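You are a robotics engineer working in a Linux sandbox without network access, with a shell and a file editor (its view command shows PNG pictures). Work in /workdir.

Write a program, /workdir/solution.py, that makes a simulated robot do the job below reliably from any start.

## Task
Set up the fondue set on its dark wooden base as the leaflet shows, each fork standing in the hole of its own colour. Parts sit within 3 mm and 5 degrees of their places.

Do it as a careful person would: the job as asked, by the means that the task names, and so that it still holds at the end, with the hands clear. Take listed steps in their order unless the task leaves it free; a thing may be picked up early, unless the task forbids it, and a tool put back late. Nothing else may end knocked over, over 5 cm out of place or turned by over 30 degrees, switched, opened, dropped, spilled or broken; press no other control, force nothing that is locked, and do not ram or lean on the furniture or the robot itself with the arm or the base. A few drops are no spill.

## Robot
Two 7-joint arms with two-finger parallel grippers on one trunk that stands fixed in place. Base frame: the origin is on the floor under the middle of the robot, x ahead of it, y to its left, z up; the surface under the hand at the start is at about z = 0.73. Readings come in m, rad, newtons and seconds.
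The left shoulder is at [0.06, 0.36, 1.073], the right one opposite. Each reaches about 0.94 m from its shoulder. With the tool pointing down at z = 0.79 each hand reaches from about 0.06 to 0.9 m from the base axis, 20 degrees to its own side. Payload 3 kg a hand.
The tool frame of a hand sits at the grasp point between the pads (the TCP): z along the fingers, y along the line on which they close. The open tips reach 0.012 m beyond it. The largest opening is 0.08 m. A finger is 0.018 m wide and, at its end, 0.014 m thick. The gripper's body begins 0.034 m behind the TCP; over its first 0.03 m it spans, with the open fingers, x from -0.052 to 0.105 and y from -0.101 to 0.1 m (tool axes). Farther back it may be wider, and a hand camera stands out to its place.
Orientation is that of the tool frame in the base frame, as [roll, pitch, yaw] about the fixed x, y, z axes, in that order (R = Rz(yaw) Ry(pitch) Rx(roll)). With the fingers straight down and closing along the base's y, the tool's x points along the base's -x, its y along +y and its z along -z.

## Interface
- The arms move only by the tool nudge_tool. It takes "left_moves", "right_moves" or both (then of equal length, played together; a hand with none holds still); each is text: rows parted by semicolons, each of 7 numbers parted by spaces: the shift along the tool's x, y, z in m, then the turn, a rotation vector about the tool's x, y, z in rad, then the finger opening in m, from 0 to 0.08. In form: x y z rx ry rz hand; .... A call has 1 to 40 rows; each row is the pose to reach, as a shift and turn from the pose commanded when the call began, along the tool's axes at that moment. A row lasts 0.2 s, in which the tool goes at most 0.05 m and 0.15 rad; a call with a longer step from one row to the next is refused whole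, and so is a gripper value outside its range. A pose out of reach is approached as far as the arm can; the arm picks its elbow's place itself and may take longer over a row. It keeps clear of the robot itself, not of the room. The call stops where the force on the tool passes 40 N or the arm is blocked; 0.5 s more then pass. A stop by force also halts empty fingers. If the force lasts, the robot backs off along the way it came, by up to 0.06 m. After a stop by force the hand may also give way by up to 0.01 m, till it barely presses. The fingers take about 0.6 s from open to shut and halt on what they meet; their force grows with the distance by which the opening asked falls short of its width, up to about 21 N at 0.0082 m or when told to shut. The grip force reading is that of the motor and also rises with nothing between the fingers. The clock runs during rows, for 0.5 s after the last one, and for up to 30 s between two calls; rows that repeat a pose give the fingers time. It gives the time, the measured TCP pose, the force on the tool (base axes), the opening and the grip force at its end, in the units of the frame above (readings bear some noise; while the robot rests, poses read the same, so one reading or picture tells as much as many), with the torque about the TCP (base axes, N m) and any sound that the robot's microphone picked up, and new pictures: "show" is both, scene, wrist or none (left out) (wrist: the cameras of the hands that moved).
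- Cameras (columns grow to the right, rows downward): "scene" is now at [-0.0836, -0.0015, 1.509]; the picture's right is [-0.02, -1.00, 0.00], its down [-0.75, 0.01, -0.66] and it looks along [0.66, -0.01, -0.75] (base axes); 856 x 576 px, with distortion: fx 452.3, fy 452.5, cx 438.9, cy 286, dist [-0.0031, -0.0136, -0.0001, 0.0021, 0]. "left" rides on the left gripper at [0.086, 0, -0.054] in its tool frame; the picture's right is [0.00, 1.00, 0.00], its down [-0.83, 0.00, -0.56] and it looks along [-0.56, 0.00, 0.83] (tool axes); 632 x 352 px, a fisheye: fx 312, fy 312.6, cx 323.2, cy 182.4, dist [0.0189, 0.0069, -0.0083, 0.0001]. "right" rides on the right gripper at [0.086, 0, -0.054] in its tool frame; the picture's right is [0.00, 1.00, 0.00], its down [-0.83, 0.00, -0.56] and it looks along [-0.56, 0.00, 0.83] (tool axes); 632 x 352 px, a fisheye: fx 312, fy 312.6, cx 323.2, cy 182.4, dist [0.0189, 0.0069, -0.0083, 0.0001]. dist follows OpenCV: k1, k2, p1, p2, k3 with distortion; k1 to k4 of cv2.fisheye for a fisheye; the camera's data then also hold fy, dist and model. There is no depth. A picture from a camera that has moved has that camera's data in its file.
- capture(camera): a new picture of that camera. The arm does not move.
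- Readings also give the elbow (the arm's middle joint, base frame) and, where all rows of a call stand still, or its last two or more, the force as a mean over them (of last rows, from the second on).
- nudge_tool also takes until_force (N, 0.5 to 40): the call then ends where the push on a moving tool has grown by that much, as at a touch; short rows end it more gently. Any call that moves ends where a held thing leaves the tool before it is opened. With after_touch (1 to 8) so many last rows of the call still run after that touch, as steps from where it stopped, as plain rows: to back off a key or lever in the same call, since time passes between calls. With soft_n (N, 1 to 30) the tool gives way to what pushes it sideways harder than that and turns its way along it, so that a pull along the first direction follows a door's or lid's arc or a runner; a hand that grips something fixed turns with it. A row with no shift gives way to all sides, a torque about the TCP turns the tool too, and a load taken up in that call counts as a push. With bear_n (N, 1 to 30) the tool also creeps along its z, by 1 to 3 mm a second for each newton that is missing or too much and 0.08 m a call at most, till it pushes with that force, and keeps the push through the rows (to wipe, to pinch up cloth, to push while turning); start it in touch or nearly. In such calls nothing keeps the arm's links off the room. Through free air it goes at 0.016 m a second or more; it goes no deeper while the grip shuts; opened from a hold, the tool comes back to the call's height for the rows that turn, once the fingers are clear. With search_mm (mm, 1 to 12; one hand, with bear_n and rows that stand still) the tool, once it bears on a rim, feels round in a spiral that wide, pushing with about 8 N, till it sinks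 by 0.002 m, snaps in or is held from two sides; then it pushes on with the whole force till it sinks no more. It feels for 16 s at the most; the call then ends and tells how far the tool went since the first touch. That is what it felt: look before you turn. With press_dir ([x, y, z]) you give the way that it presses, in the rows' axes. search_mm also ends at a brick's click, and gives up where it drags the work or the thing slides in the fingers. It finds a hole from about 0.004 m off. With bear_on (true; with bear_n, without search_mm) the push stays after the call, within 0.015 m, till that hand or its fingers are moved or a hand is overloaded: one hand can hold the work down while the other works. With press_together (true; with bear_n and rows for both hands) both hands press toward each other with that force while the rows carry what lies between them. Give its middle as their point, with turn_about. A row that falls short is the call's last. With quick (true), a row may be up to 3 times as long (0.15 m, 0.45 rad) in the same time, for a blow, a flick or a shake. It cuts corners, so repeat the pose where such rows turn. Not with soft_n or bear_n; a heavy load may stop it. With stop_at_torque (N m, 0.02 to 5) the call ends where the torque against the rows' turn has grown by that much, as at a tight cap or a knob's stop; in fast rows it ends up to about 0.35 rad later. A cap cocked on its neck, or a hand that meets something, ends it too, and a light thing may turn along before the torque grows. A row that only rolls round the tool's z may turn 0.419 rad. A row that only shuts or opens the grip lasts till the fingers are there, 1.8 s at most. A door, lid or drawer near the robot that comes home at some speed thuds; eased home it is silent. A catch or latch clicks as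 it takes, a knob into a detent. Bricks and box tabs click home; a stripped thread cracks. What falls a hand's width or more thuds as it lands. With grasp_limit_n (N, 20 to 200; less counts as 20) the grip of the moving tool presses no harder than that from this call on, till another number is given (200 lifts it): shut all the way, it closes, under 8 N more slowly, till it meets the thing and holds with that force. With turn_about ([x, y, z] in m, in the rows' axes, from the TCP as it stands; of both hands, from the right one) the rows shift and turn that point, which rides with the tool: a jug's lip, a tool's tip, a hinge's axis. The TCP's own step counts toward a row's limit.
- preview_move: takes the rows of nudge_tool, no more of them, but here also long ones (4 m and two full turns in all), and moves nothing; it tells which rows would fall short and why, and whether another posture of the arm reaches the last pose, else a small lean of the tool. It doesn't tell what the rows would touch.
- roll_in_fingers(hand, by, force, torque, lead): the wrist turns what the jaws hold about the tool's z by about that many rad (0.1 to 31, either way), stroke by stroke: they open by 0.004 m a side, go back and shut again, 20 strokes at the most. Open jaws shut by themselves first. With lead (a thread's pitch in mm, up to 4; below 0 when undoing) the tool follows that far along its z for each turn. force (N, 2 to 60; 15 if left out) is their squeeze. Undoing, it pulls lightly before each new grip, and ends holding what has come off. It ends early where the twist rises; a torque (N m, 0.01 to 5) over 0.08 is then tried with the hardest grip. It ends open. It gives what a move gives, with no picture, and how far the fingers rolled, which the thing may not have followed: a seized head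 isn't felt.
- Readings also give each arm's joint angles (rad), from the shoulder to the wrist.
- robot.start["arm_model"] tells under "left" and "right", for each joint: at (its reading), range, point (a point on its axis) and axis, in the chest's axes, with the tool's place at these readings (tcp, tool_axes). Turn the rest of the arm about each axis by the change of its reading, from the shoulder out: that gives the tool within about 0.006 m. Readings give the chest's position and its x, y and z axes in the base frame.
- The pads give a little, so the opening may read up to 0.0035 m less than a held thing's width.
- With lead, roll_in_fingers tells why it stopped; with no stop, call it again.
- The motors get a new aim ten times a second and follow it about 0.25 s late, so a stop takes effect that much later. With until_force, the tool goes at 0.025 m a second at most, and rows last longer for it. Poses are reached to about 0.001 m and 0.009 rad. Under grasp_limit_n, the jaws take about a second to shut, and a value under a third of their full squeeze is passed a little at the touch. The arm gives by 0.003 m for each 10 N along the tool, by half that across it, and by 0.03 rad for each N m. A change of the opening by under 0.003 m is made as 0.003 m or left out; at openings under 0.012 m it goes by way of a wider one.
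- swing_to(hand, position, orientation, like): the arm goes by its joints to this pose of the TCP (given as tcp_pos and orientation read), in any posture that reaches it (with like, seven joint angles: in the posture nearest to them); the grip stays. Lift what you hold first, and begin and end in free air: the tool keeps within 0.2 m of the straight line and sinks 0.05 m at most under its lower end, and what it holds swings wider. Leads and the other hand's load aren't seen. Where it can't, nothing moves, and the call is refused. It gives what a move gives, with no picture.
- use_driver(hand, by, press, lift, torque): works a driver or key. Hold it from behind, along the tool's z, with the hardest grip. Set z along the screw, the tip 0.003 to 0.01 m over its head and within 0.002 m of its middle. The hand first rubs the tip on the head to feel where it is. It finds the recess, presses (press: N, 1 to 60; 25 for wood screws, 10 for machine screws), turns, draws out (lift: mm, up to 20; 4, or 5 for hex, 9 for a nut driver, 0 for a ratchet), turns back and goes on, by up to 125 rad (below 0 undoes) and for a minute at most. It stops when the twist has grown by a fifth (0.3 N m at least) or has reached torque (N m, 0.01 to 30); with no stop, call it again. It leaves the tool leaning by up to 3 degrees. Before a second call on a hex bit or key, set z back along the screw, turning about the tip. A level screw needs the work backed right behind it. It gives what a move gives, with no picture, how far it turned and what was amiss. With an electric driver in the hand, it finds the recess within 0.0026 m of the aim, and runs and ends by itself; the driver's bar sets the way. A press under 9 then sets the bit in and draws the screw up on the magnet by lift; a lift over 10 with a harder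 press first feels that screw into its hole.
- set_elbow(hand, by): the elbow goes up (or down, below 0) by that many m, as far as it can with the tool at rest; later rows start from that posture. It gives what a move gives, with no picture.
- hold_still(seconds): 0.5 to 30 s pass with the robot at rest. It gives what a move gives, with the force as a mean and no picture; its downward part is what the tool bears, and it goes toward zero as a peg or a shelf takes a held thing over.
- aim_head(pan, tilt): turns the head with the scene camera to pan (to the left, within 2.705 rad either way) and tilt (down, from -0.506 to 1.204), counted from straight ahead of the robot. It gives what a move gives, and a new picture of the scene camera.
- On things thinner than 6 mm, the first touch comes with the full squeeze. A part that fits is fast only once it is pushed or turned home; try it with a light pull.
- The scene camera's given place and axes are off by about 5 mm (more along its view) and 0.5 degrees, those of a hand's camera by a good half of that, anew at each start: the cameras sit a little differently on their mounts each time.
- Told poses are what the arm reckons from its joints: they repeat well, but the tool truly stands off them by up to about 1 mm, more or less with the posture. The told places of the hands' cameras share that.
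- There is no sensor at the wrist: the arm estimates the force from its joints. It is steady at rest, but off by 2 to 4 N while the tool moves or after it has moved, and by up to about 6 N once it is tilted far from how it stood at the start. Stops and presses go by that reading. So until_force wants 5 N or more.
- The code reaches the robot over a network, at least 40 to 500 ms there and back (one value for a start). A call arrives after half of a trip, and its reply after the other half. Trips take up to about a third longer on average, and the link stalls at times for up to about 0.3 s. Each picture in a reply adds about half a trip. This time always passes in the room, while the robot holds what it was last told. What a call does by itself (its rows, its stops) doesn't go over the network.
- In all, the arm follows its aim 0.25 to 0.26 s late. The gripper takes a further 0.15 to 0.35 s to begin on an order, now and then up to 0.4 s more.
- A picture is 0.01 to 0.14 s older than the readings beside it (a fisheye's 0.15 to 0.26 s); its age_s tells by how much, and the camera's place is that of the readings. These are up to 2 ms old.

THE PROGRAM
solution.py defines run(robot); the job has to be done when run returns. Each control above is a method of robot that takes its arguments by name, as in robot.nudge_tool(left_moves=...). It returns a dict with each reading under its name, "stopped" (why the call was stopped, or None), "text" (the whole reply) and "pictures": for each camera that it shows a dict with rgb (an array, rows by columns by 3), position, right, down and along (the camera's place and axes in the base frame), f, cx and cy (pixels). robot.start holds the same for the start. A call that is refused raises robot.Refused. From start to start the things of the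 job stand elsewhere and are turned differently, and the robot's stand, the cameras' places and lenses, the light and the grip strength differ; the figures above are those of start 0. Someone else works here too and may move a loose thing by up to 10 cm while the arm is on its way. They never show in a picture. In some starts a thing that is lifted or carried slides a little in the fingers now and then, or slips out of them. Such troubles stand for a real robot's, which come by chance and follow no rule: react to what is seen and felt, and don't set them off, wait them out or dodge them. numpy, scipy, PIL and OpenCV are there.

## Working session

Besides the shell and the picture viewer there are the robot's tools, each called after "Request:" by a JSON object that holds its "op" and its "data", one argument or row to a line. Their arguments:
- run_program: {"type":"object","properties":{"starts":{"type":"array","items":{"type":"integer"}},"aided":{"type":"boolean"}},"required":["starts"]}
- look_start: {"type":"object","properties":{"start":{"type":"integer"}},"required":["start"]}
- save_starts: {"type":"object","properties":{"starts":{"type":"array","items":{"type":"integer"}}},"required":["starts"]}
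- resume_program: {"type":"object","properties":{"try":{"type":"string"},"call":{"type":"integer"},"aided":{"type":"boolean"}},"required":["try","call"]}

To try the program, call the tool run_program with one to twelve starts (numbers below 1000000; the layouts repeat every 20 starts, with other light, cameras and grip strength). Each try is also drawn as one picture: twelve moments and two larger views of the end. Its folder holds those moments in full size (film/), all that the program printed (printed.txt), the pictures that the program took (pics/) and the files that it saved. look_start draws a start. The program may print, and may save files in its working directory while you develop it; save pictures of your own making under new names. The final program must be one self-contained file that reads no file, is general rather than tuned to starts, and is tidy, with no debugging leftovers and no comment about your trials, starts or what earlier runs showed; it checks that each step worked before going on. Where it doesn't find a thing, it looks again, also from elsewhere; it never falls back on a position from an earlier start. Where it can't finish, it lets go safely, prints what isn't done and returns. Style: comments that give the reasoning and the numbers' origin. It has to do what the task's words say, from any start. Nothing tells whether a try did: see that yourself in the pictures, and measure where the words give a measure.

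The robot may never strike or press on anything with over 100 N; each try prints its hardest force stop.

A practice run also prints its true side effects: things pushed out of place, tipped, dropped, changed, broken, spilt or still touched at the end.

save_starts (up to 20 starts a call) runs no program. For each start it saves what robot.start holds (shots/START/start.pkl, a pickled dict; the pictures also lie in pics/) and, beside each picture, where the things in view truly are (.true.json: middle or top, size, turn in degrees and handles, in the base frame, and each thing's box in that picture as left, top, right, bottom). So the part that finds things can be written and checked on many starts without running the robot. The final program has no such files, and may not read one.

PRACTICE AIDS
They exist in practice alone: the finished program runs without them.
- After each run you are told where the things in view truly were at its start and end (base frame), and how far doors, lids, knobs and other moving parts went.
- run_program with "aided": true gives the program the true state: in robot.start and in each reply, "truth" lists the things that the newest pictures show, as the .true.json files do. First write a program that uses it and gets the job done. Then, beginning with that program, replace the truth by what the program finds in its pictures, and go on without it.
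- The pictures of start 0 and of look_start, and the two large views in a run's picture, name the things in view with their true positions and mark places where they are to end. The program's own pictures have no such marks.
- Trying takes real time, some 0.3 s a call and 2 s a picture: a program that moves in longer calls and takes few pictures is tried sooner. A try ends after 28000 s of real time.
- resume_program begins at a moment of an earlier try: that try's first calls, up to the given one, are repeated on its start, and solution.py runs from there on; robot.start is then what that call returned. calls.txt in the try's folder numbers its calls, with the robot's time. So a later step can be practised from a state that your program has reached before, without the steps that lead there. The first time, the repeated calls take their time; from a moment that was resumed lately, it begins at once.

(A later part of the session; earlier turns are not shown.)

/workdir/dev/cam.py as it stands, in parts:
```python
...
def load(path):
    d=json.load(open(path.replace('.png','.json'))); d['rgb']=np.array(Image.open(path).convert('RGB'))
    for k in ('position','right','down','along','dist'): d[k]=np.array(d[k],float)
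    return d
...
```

View /workdir/start0/pics/000_scene.png

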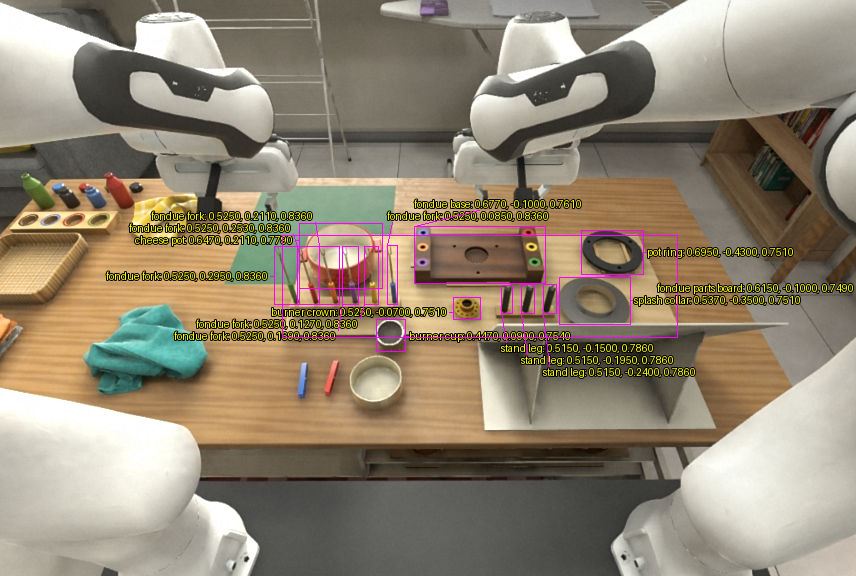

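```bash
cd /workdir && ls runs/007_start0 runs/007_start0/film | head -60; ls runs/007_start0/pics | head -80; cat dev/t_pot.py dev/t_outl.py dev/logmont.py dev/mont.py tools_truth.py; cat runs/007_start0/printed.txt | head -120
```

```text
runs/007_start0:
calls.txt
film
film.png
log.pkl
pics
printed.txt
solution.py

runs/007_start0/film:
00_0s.png
01_18s.png
02_58s.png
03_75s.png
04_94s.png
05_121s.png
06_150s.png
07_186s.png
08_224s.png
09_275s.png
10_342s.png
11_388s.png
000_left.json
000_left.png
000_right.json
000_right.png
000_scene.json
000_scene.png
002_right.json
002_right.png
008_right.json
008_right.png
009_right.json
009_right.png
011_right.json
011_right.png
014_right.json
014_right.png
018_right.json
018_right.png
021_right.json
021_right.png
026_right.json
026_right.png
028_right.json
028_right.png
029_right.json
029_right.png
032_right.json
032_right.png
035_right.json
035_right.png
037_right.json
037_right.png
043_right.json
043_right.png
044_right.json
044_right.png
046_right.json
046_right.png
049_right.json
049_right.png
053_right.json
053_right.png
056_right.json
056_right.png
061_right.json
061_right.png
062_right.json
062_right.png
064_right.json
064_right.png
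066_right.json
066_right.png
070_right.json
070_right.png
072_right.json
072_right.png
077_right.json
077_right.png
079_right.json
079_right.png
080_right.json
080_right.png
082_right.json
082_right.png
086_right.json
086_right.png
089_right.json
089_right.png
094_right.json
094_right.png
095_right.json
095_right.png
096_right.json
096_right.png
099_right.json
099_right.png
101_right.json
101_right.png
105_left.json
105_left.png
exec(open('/workdir/dev/t_outl.py').read().split("B=upright")[0])
lip=lambda eye:circle(0.0715,0.0785,-RED_INSIDE,160)
P=upright([.6471,.212,.7393],np.radians(-169.2)); obs=[];ims=[]
T1=V(37).tool; held=T1.inv()@P
for i in (36,37,38,39,40,41):
    v=V(i)
    if i==36: g=Guess(P,[.002]*3+[.02,.02,0])
    elif i==41: g=Guess(upright([.677,-.102,.8315],np.radians(91)),[.002]*3+[.02,.02,0])
    else: g=Guess(v.tool@held,[.002,.001,.002,.06,.06,.06],v.tool)
    f=search([v],lip,g); Q=f.pose if i in(36,41) else T1@v.tool.inv()@f.pose
    print(i,mm(Q.p),np.round(np.degrees(Q.axis[:2]),1),'sup %.2f %.2f'%(f.support,f.in_view),'tcp in pot',mm(f.pose.inv()(v.tool.p)),'rot in tool',mm(rotvec((v.tool.inv()@f.pose).R@held.R.T)))
    obs.append((v,f.pose)); ims.append(overlay(v,[(POT.outline,f.pose)],940,box=[0,0,632,352]))
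sheet([ims[i] for i in (0,1,3,5)],2)
def handles(g):
    def o(eye):
        e=Edges.join([box_outline((-g[0],y0,g[2]),(g[0],y1,g[3]),eye,RED_INSIDE,.0015,g[4]) for y0,y1 in((.07,g[1]),(-g[1],-.07))])
        e=e.only(np.abs(e.points[:,1])>.078); return e.only(~Solid(POT.tubes).hides(e.points,eye))
    return o
def sc(g):
    t=0
    for v,p in obs:
        best=0
        for dy in (-.02,-.01,0,.01,.02):
            q=p.stepped([0,0,0,0,0,dy]); e,n,_=edges_in_sight(v,handles(g),q); best=max(best,score_edges(v,v.project(q(e.points)),n,e.contrast,2.5))
        t+=best
    return t/len(obs)
from scipy.optimize import differential_evolution as de
r=de(lambda x:-sc([x[0],.092,*x[1:]]),[(.018,.023),(.05,.056),(.062,.068),(.001,.003)],popsize=6,maxiter=12,polish=False,seed=1); g=np.array([r.x[0],.092,*r.x[1:]]); print(mm(g),r.fun)
from scipy.optimize import minimize
def total(g,show=False):
    o=lambda eye:Edges.join([lip(eye),handles(g)(eye)]); t=0
    for k,(v,p) in enumerate(obs):
        f=refine([v],o,Guess(p,[.003]*3+[.04]*3,p@Pose(.07*Z)),reaches=(6,4,3,2,2)); e,P,n,fd,w=matched(v,o,f.pose,3); t+=np.mean(w*np.exp(-.5*(np.sum((fd-P)*n,1)/.6)**2))
        if show: Q=f.pose if k in(0,5) else T1@v.tool.inv()@f.pose; print(mm(Q.p),np.round(np.degrees([*Q.axis[:2],Q.yaw]),1),'%.2f'%f.support); ims[k]=overlay(v,[(o,f.pose)],940,box=[0,0,632,352])
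    return -t/len(obs)
r=minimize(lambda x:total([x[0],.092,*x[1:]]),g[[0,2,3,4]],method='Nelder-Mead',options=dict(maxfev=90,initial_simplex=np.vstack([g[[0,2,3,4]],g[[0,2,3,4]]+.0008*np.eye(4)]))); g=[r.x[0],.092,*r.x[1:]]; print(mm(g,2),total(g,True))
sheet([ims[i] for i in (1,3)],2)
exec(open('/workdir/dev/lib.py').read())
log=pickle.load(open('/workdir/runs/007_start0/log.pkl','rb')); st=start_of(0)
A={s:Arm(FakeRobot(st),s) for s in('left','right')}
for a in A.values(): t=time.time(); print(a.calibrate(),mm(a.mount_error.p,2),time.time()-t)
def V(i):
    t,s,r,p=log[i][:4]; A[s].take_readings({**r,'pictures':{s:p}}); return A[s].view()
B=upright([0.6765,-0.1012,0.7386],np.pi/2); ims=[]
for k,name,i0,p,fx in ((CUP,'burner cup',0,None,(0,1)),(CROWN,'burner crown',6,None,(7,)),(LEG,0,12,(.515,-.15,.742),(1,3,5)),(RING,'pot ring',30,None,(0,1)),(POT,'cheese pot',36,None,(0,1)),(COLLAR,'splash collar',42,None,(0,1)),(FORK,0,48,(.525,.253,.739),(1,3,5,7,9))):
    if name: t=[u for u in truth_of(0) if u['name']==name][0]; P=upright(np.array(t['centre'])-Z*k.height/2,np.radians(t['yaw']))
    else: P=upright(p,np.pi/2)
    v=V(i0).behind([(B,FIXTURES)]); t=time.time(); tl=.15 if name else .015
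    f=search([v],k.outline,Guess(P.shifted([.004,-.003,0]),[.006,.006,.003 if name else .0005,tl,tl,.05],P@Pose(k.height*Z*bool(name))))
    say=lambda i,f,P:print('  ',k.name,i,mm(P.p),'tilt',np.round(np.degrees(P.axis[:2]),1),'yaw %.1f sup %.2f %.2f'%(np.degrees(P.yaw),f.support,f.in_view),'%.1fs'%(time.time()-t))
    say(i0,f,f.pose); obs=[(v,f.pose)]; ims.append(overlay(v,[(k.outline,f.pose)],380))
    T1=V(i0+1).tool; held=T1.inv()@f.pose
    for i in range(i0+1,i0+5 if k is not FORK else i0+3):
        v=V(i); t=time.time()
        f=search([v],k.outline,Guess(v.tool@held,[.002,.001,.002,.05,.05,.03],v.tool)); held=v.tool.inv()@f.pose
        say(i,f,T1@held); obs.append((v,f.pose))
        if i==i0+3 or (k is FORK and i==i0+2): ims.append(overlay(v,[(k.outline,f.pose)],380))
    piece_fit(obs,k,fx)
sheet(ims,5)
import pickle,sys
from PIL import Image, ImageDraw
log=pickle.load(open(sys.argv[1],'rb')); cols=int(sys.argv[2]); w=1896//cols; h=w*352//632
ids=eval(sys.argv[3]) if len(sys.argv)>3 else range(len(log))
ids=[i for i in ids if i<len(log)]
W=Image.new('RGB',(cols*w,-(-len(ids)//cols)*h))
    e=log[i]; im=Image.fromarray(e[3]['rgb']).rotate(180).resize((w,h),Image.LANCZOS); ImageDraw.Draw(im).text((2,2),f"{i} {e[0]} {e[1]}",fill=(255,255,0))
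    W.paste(im,((k%cols)*w,(k//cols)*h))
W.save('/tmp/a.png')
import sys,glob
from PIL import Image, ImageDraw
# mont.py out cols scale files...
out,cols,sc=sys.argv[1],int(sys.argv[2]),float(sys.argv[3]); fs=sys.argv[4:]
ims=[Image.open(f).convert('RGB') for f in fs]
ims=[i.resize((int(i.width*sc),int(i.height*sc)),Image.LANCZOS) for i in ims]
w=max(i.width for i in ims);h=max(i.height for i in ims)
W=Image.new('RGB',(w*cols,h*((len(ims)+cols-1)//cols)))
for k,(i,f) in enumerate(zip(ims,fs)):
    ImageDraw.Draw(i).text((3,3),'/'.join(f.split('/')[-3::2]),fill=(255,255,0)); W.paste(i,((k%cols)*w,(k//cols)*h))
W.save(out)
import json,glob
def truth(s):
    T=[]
    for c in ['scene','left','right']:
        for t in json.load(open(f'shots/{s}/pics/000_{c}.true.json'))['things']:
            if not any(u['name']==t['name'] and u['centre']==t['centre'] for u in T): T.append(t)
    return T
if __name__=='__main__':
    import pickle
    for s in range(20):
        d=pickle.load(open(f'shots/{s}/start.pkl','rb'))
        print('==',s,d['left_tcp_pos'],d['right_tcp_pos'],d['head pan, tilt'],d['chest position'])
        T=truth(s)
        for t in sorted(T,key=lambda t:(t['name'],t['centre'][1])):
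            if s<1 or t['name'] not in ('fondue fork','stand leg'): print('  ',t['name'],t['centre'],t['size'],t['yaw'],t['tilt'],t['foot_top_z'])
        print('   forks',sorted([tuple(t['centre'][:2]) for t in T if t['name']=='fondue fork']))
        print('   legs',sorted([tuple(t['centre'][:2]) for t in T if t['name']=='stand leg']))
cup plan 1.00 1.00 right lean 15
   grip z 0.7653 err [-0.1 -0.6 -0.3] [ 3.  0. -0.] F [-1.7 -1.8 -0.7] T [0.3, -0.24, 0.04] w 0.0555 21.2  
   lift z 0.8151 err [-0.4 -0.7 -0.5] [ 5.  0. -0.] F [ 0.5 -3.1 -1.9] T [0.29, -0.08, 0.01] w 0.0555 21.6  
   hover z 0.8009 err [ 0.2 -0.7 -0.1] [ 2. -2.  0.] F [ 1.5 -2.4 -1. ] T [0.05, 0.05, 0.02] w 0.0555 20.9  
   down 10.9 z 0.7879 err [0. 0. 0.] [0. 0. 0.] F [ 1.1 -3.5  0.4] T [0.36, 0.08, -0.07] w 0.0555 21.1 stopped in row 6 (right hand): the force on the tool changed by as much as was asked; the commanded pose now lies on the row's line, as far along as the tool got 
   search 0.4 z 0.7774 err [0. 0. 0.] [0. 0. 0.] F [-0.3 -2.6  8. ] T [0.42, -0.22, -0.02] w 0.0541 18.5  
["right joints allow a turn about the tool's z of: [2.443, -4.014]", 'the right tool went since the first touch: [-0.0016, -0.0014, -0.0012]']
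   truth [([0.676, -0.101, 0.767], -49.0, 0)] [ 0.677 -0.1    0.765]
crown plan 1.00 1.00 right lean 23
   grip z 0.7633 err [ 0.  -0.2 -2.7] [-2.  3.  8.] F [ 2.2 -3.5  6.8] T [0.31, 0.05, 0.06] w 0.0283 21.4  
   lift z 0.8119 err [-0.4  0.2 -4.1] [-3.  5.  6.] F [-0.2 -2.5 -0.7] T [0.26, -0.07, 0.02] w 0.0283 20.7  
   hover z 0.8168 err [-0.8 -1.2 -5.2] [-3.  7.  7.] F [-1.  -3.9  0.6] T [0.34, -0.16, -0.11] w 0.0283 21.1  
   down -1.8 z 0.8022 err [0. 0. 0.] [0. 0. 0.] F [-1.  -3.   1.3] T [0.19, -0.18, 0.04] w 0.0283 20.8 stopped in row 8 (right hand): the force on the tool changed by as much as was asked; the commanded pose now lies on the row's line, as far along as the tool got 
   truth [([0.676, -0.101, 0.79], 83.0, 0)] [ 0.677 -0.1    0.789]
leg plan 1.00 1.00 right lean 23
   grip z 0.8112 err [ 0.2  0.6 -0.3] [ 0. -2.  4.] F [ 1.3 -3.   1.3] T [0.3, -0.01, 0.09] w 0.0148 20.3  
   lift z 0.8608 err [-0.8  0.8 -0.7] [ 0. -2.  4.] F [ 0.8 -5.   0.5] T [0.51, 0.02, -0.18] w 0.0148 21.2  
   hover z 0.8399 err [ 0.3  0.4 -0.1] [ 1. -2.  0.] F [ 0.6 -3.6 -0.9] T [0.16, -0.05, -0.06] w 0.0148 21.1  
   down 7.2 z 0.8272 err [0. 0. 0.] [0. 0. 0.] F [ 0.1 -3.5  0.9] T [0.19, -0.14, -0.13] w 0.0148 21.1 stopped in row 6 (right hand): the force on the tool changed by as much as was asked; the commanded pose now lies on the row's line, as far along as the tool got 
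   search -1.2 z 0.8188 err [0. 0. 0.] [0. 0. 0.] F [-0.2 -4.3  0.6] T [0.3, -0.22, -0.14] w 0.0146 20.8 stopped in row 5 (right hand): it sank and bears again, or is held from two sides; the commanded pose is now the measured one 
["right joints allow a turn about the tool's z of: [1.222, -4.887]", 'the right tool went since the first touch: [-0.0012, -0.0014, -0.0088]', 'stopped in row 5 (right hand): it sank and bears again, or is held from two sides; the commanded pose is now the measured one']
   truth [([0.705, -0.049, 0.794], 19.0, 0)] [ 0.7065 -0.0489  0.7945]
leg plan 1.00 1.00 right lean 23
   grip z 0.8117 err [0.2 0.1 0.2] [-2.  1. -0.] F [-0.7 -1.3  0.8] T [0.1, -0.21, -0.05] w 0.0148 20.8  
   lift z 0.8612 err [ 0.2 -0.2 -0.3] [-2.  1. -0.] F [ 0.5 -2.5  0.5] T [0.22, -0.13, -0.11] w 0.0148 21.0  
   hover z 0.8397 err [-0.8  0.2 -0.3] [-2.  1. -0.] F [ 0.2 -4.1 -0.9] T [0.39, -0.15, 0.05] w 0.0148 21.5  
   down 7.9 z 0.8279 err [0. 0. 0.] [0. 0. 0.] F [ 1.2 -3.1  1.3] T [0.32, 0.0, -0.04] w 0.0148 21.4 stopped in row 5 (right hand): the force on the tool changed by as much as was asked; the commanded pose now lies on the row's line, as far along as the tool got 
   search -0.9 z 0.8191 err [0. 0. 0.] [0. 0. 0.] F [ 1.4 -4.   1.2] T [0.34, 0.02, -0.01] w 0.0146 21.2 stopped in row 5 (right hand): it sank and bears again, or is held from two sides; the commanded pose is now the measured one 
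["right joints allow a turn about the tool's z of: [2.618, -3.665]", 'the right tool went since the first touch: [-0.0009, -0.0014, -0.0087]', 'stopped in row 5 (right hand): it sank and bears again, or is held from two sides; the commanded pose is now the measured one']
   truth [([0.705, -0.151, 0.794], 94.0, 0)] [ 0.7065 -0.1511  0.7945]
leg plan 1.00 1.00 right lean 23
   grip z 0.8113 err [ 0.  -0.2 -0.2] [-2. -2.  0.] F [-0.2 -2.5  0.7] T [0.26, -0.11, 0.08] w 0.0148 21.5  
   lift z 0.8609 err [-0.1  0.  -0.6] [-2. -2.  0.] F [ 0.4 -4.4 -1.2] T [0.27, -0.17, -0.09] w 0.0148 21.2  
   hover z 0.8396 err [-0.2  0.2 -0.4] [-0. -2.  0.] F [ 1.9 -3.6  0.1] T [0.4, -0.06, -0.15] w 0.0148 21.3  
   down 7.4 z 0.8274 err [0. 0. 0.] [0. 0. 0.] F [ 2.2 -4.2  0. ] T [0.46, 0.08, -0.09] w 0.0148 21.4 stopped in row 6 (right hand): the force on the tool changed by as much as was asked; the commanded pose now lies on the row's line, as far along as the tool got 
   search -1.2 z 0.8188 err [0. 0. 0.] [0. 0. 0.] F [ 1.8 -4.8  2.6] T [0.46, -0.08, -0.1] w 0.0148 20.6 stopped in row 5 (right hand): it sank and bears again, or is held from two sides; the commanded pose is now the measured one 
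["right joints allow a turn about the tool's z of: [2.443, -4.189]", 'the right tool went since the first touch: [-0.0003, -0.0019, -0.0087]', 'stopped in row 5 (right hand): it sank and bears again, or is held from two sides; the commanded pose is now the measured one']
   truth [([0.617, -0.101, 0.794], 100.0, 0)] [ 0.618  -0.1     0.7945]
ring plan 1.00 1.00 right lean 0
   grip z 0.7550 err [ 0.3  0.  -0.5] [ 1.  2. -2.] F [-1.  -3.6  0.5] T [0.28, -0.35, 0.34] w 0.0245 20.5  
   lift z 0.8052 err [ 0.3 -0.2 -0.3] [ 1.  2. -2.] F [-1.  -3.4 -1.7] T [0.54, -0.25, -0.07] w 0.0245 20.2  
   hover z 0.8584 err [-0.1 -0.3 -0.6] [-0.  2.  5.] F [-0.1 -4.3 -3.2] T [0.45, -0.08, -0.01] w 0.0245 21.0  
   down -2.0 z 0.8370 err [0. 0. 0.] [0. 0. 0.] F [-1.3 -3.3 -2.7] T [0.46, -0.28, 0.02] w 0.0245 21.3 stopped in row 13 (right hand): the force on the tool changed by as much as was asked; the commanded pose now lies on the row's line, as far along as the tool got 
   truth [([0.677, -0.1, 0.833], -150.0, 0)] [ 0.677  -0.1     0.8345]
pot plan 1.00 1.00 left lean 0
   grip z 0.8081 err [-0.5  0.8  0.6] [-9.  0. -4.] F [-1.5 -0.5  2.4] T [0.27, 0.22, 0.14] w 0.0059 20.9  
   lift z 0.8580 err [ 0.2 -0.   0.5] [ 6.  2. -3.] F [-1.3 -0.9 -3.6] T [-0.21, -0.38, 0.0] w 0.0059 20.8  
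   hover z 0.9196 err [0.4 0.  0.6] [ 2. -0. -7.] F [ 1.2  1.1 -5.4] T [-0.5, 0.35, -0.03] w 0.0061 21.5  
   down 6.4 z 0.9084 err [0. 0. 0.] [0. 0. 0.] F [-0.2 -0.8 -3.1] T [-0.25, 0.19, 0.14] w 0.0059 20.2 stopped in row 4 (left hand): the force on the tool changed by as much as was asked; the commanded pose now lies on the row's line, as far along as the tool got 
   search 5.9 z 0.9079 err [0. 0. 0.] [0. 0. 0.] F [-2.1  0.8  1. ] T [-0.29, 0.06, 0.05] w 0.0057 21.2  
["left joints allow a turn about the tool's z of: [4.014, -2.094]", 'the left tool went since the first touch: [0.0034, -0.0013, -0.0001]']
   truth [([0.677, -0.102, 0.871], 91.0, 0)] [ 0.677  -0.1     0.8735]
collar plan 1.00 1.00 right lean 15
   grip z 0.7627 err [ 1.4 -1.  -0.7] [  1.  -6. -10.] F [ 2.1 -3.2  1.2] T [0.35, -0.22, 0.03] w 0.0036 21.3  
   lift z 0.8112 err [ 0.5 -1.5 -2.2] [ 3. -4. -7.] F [ 0.7 -2.1 -1. ] T [0.14, -0.27, 0.01] w 0.0034 20.6  
   hover z 0.9482 err [-1.4 -0.1 -1.2] [ 1.  1. -4.] F [ 1.6 -3.8 -2.1] T [0.18, -0.15, 0.11] w 0.0034 20.7  
   down -3.1 z 0.9293 err [0. 0. 0.] [0. 0. 0.] F [ 1.2 -3.8  1.5] T [0.29, -0.08, -0.17] w 0.0036 21.2 stopped in row 10 (right hand): the force on the tool changed by as much as was asked; the commanded pose now lies on the row's line, as far along as the tool got 
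   truth [([0.674, -0.1, 0.92], 104.0, 3)] [ 0.677 -0.1    0.92 ]
fork plan 0.33 1.00 right lean 0
   grip z 0.9119 err [-3.3 -1.1 -4.1] [ 7. -6. -7.] F [ 2.3 -4.1  1. ] T [0.49, -0.01, 0.1] w 0.008 21.1  
   lift z 0.9617 err [-3.1 -0.8 -4.3] [ 7. -6. -7.] F [ 1.2 -4.2 -0.7] T [0.46, -0.17, 0.06] w 0.008 20.8  
travel 1.0 1.1260000000000001 out of reach
   hover z 1.1091 err [0. 0. 0.] [0. 0. 0.] F [ 0.4 -2.7  0. ] T [0.28, -0.18, 0.04] w 0.008 21.1  
   down -6.7 z 0.9243 err [-1.6 -0.4  1.3] [ 4. -3.  3.] F [ 0.8 -4.8  0.6] T [0.25, 0.1, 0.06] w 0.008 21.5  
   truth [] [ 0.727 -0.227  0.851]
fork plan 0.33 1.00 right lean 0
   grip z 0.9167 err [-0.3  0.3  0.7] [ 2. -1.  3.] F [ 0.7 -3.   1.8] T [0.37, -0.21, 0.02] w 0.008 21.3  
   lift z 0.9664 err [-0.4 -0.3  0.4] [ 2. -1.  3.] F [ 0.8 -2.6 -1.3] T [0.32, -0.14, 0.06] w 0.008 20.8  
travel 1.0 1.1260000000000001 stopped in row 27 (right hand): the force on the tool passed its limit at 44 N (the readings are from after the stop); the commanded pose is now the measured one
   hover z 1.0286 err [0. 0. 0.] [0. 0. 0.] F [ 0.8 -4.5  4.4] T [0.04, 0.02, -0.1] w 0.0051 21.1 stopped in row 27 (right hand): the force on the tool passed its limit at 44 N (the readings are from after the stop); the commanded pose is now the measured one 
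   down 100.7 z 1.0317 err [0. 0. 0.] [0. 0. 0.] F [-0.5 -3.4  3.3] T [0.1, -0.22, 0.03] w 0.004 20.9 stopped in row 4 (right hand): the force on the tool changed by as much as was asked; the commanded pose now lies on the row's line, as far along as the tool got 
Traceback (most recent call last):
  File "solution.py", line 781, in run
    for f,h in ((4,2),(1,1),(0,5)): J.move(F[f],S([*FORK_HOLES[h,:2],0.015]))
                                    ~~~~~~^^^^^^^^^^^^^^^^^^^^^^^^^^^^^^^^^^^
  File "solution.py", line 767, in move
    t=arm.glide(place.shifted(-0.008*Z),0.0015,until_force=6,show='wrist'); s.say(arm,'down %.1f'%((arm.pose.p[2]-place.p[2])*1e3)); s.shot(arm,k.name+' down')
                                                                                                                                     ~~~~~~^^^^^^^^^^^^^^^^^^^^
  File "solution.py", line 747, in shot
    s.log.append((tag,arm.side,{k:x for k,x in r.items() if k!='pictures'},r['pictures'][arm.side],arm.aim.p,arm.aim.R))
                                                                           ~~~~~~~~~~~~~^^^^^^^^^^
KeyError: 'right'
```

```bash
cd /workdir && python -c "
from PIL import Image,ImageDraw
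import pickle
W=Image.new('RGB',(480*4,260*5))
for n in range(20):
    d=pickle.load(open(f'shots/{n}/start.pkl','rb'))
    im=Image.fromarray(d['pictures']['scene']['rgb']).crop((180,150,760,464)).resize((480,260),Image.LANCZOS)
    ImageDraw.Draw(im).text((3,3),str(n),fill=(255,255,0)); W.paste(im,((n%4)*480,(n//4)*260))
W.save('/tmp/b.png')
"; python dev/logmont.py runs/007_start0/log.pkl 4 "[0,1,3,4,6,7,9,11,12,13,15,17,30,31,33,35,36,37,39,41,42,43,45,47,48,49,50,51]"
```

```text
(no output)
```

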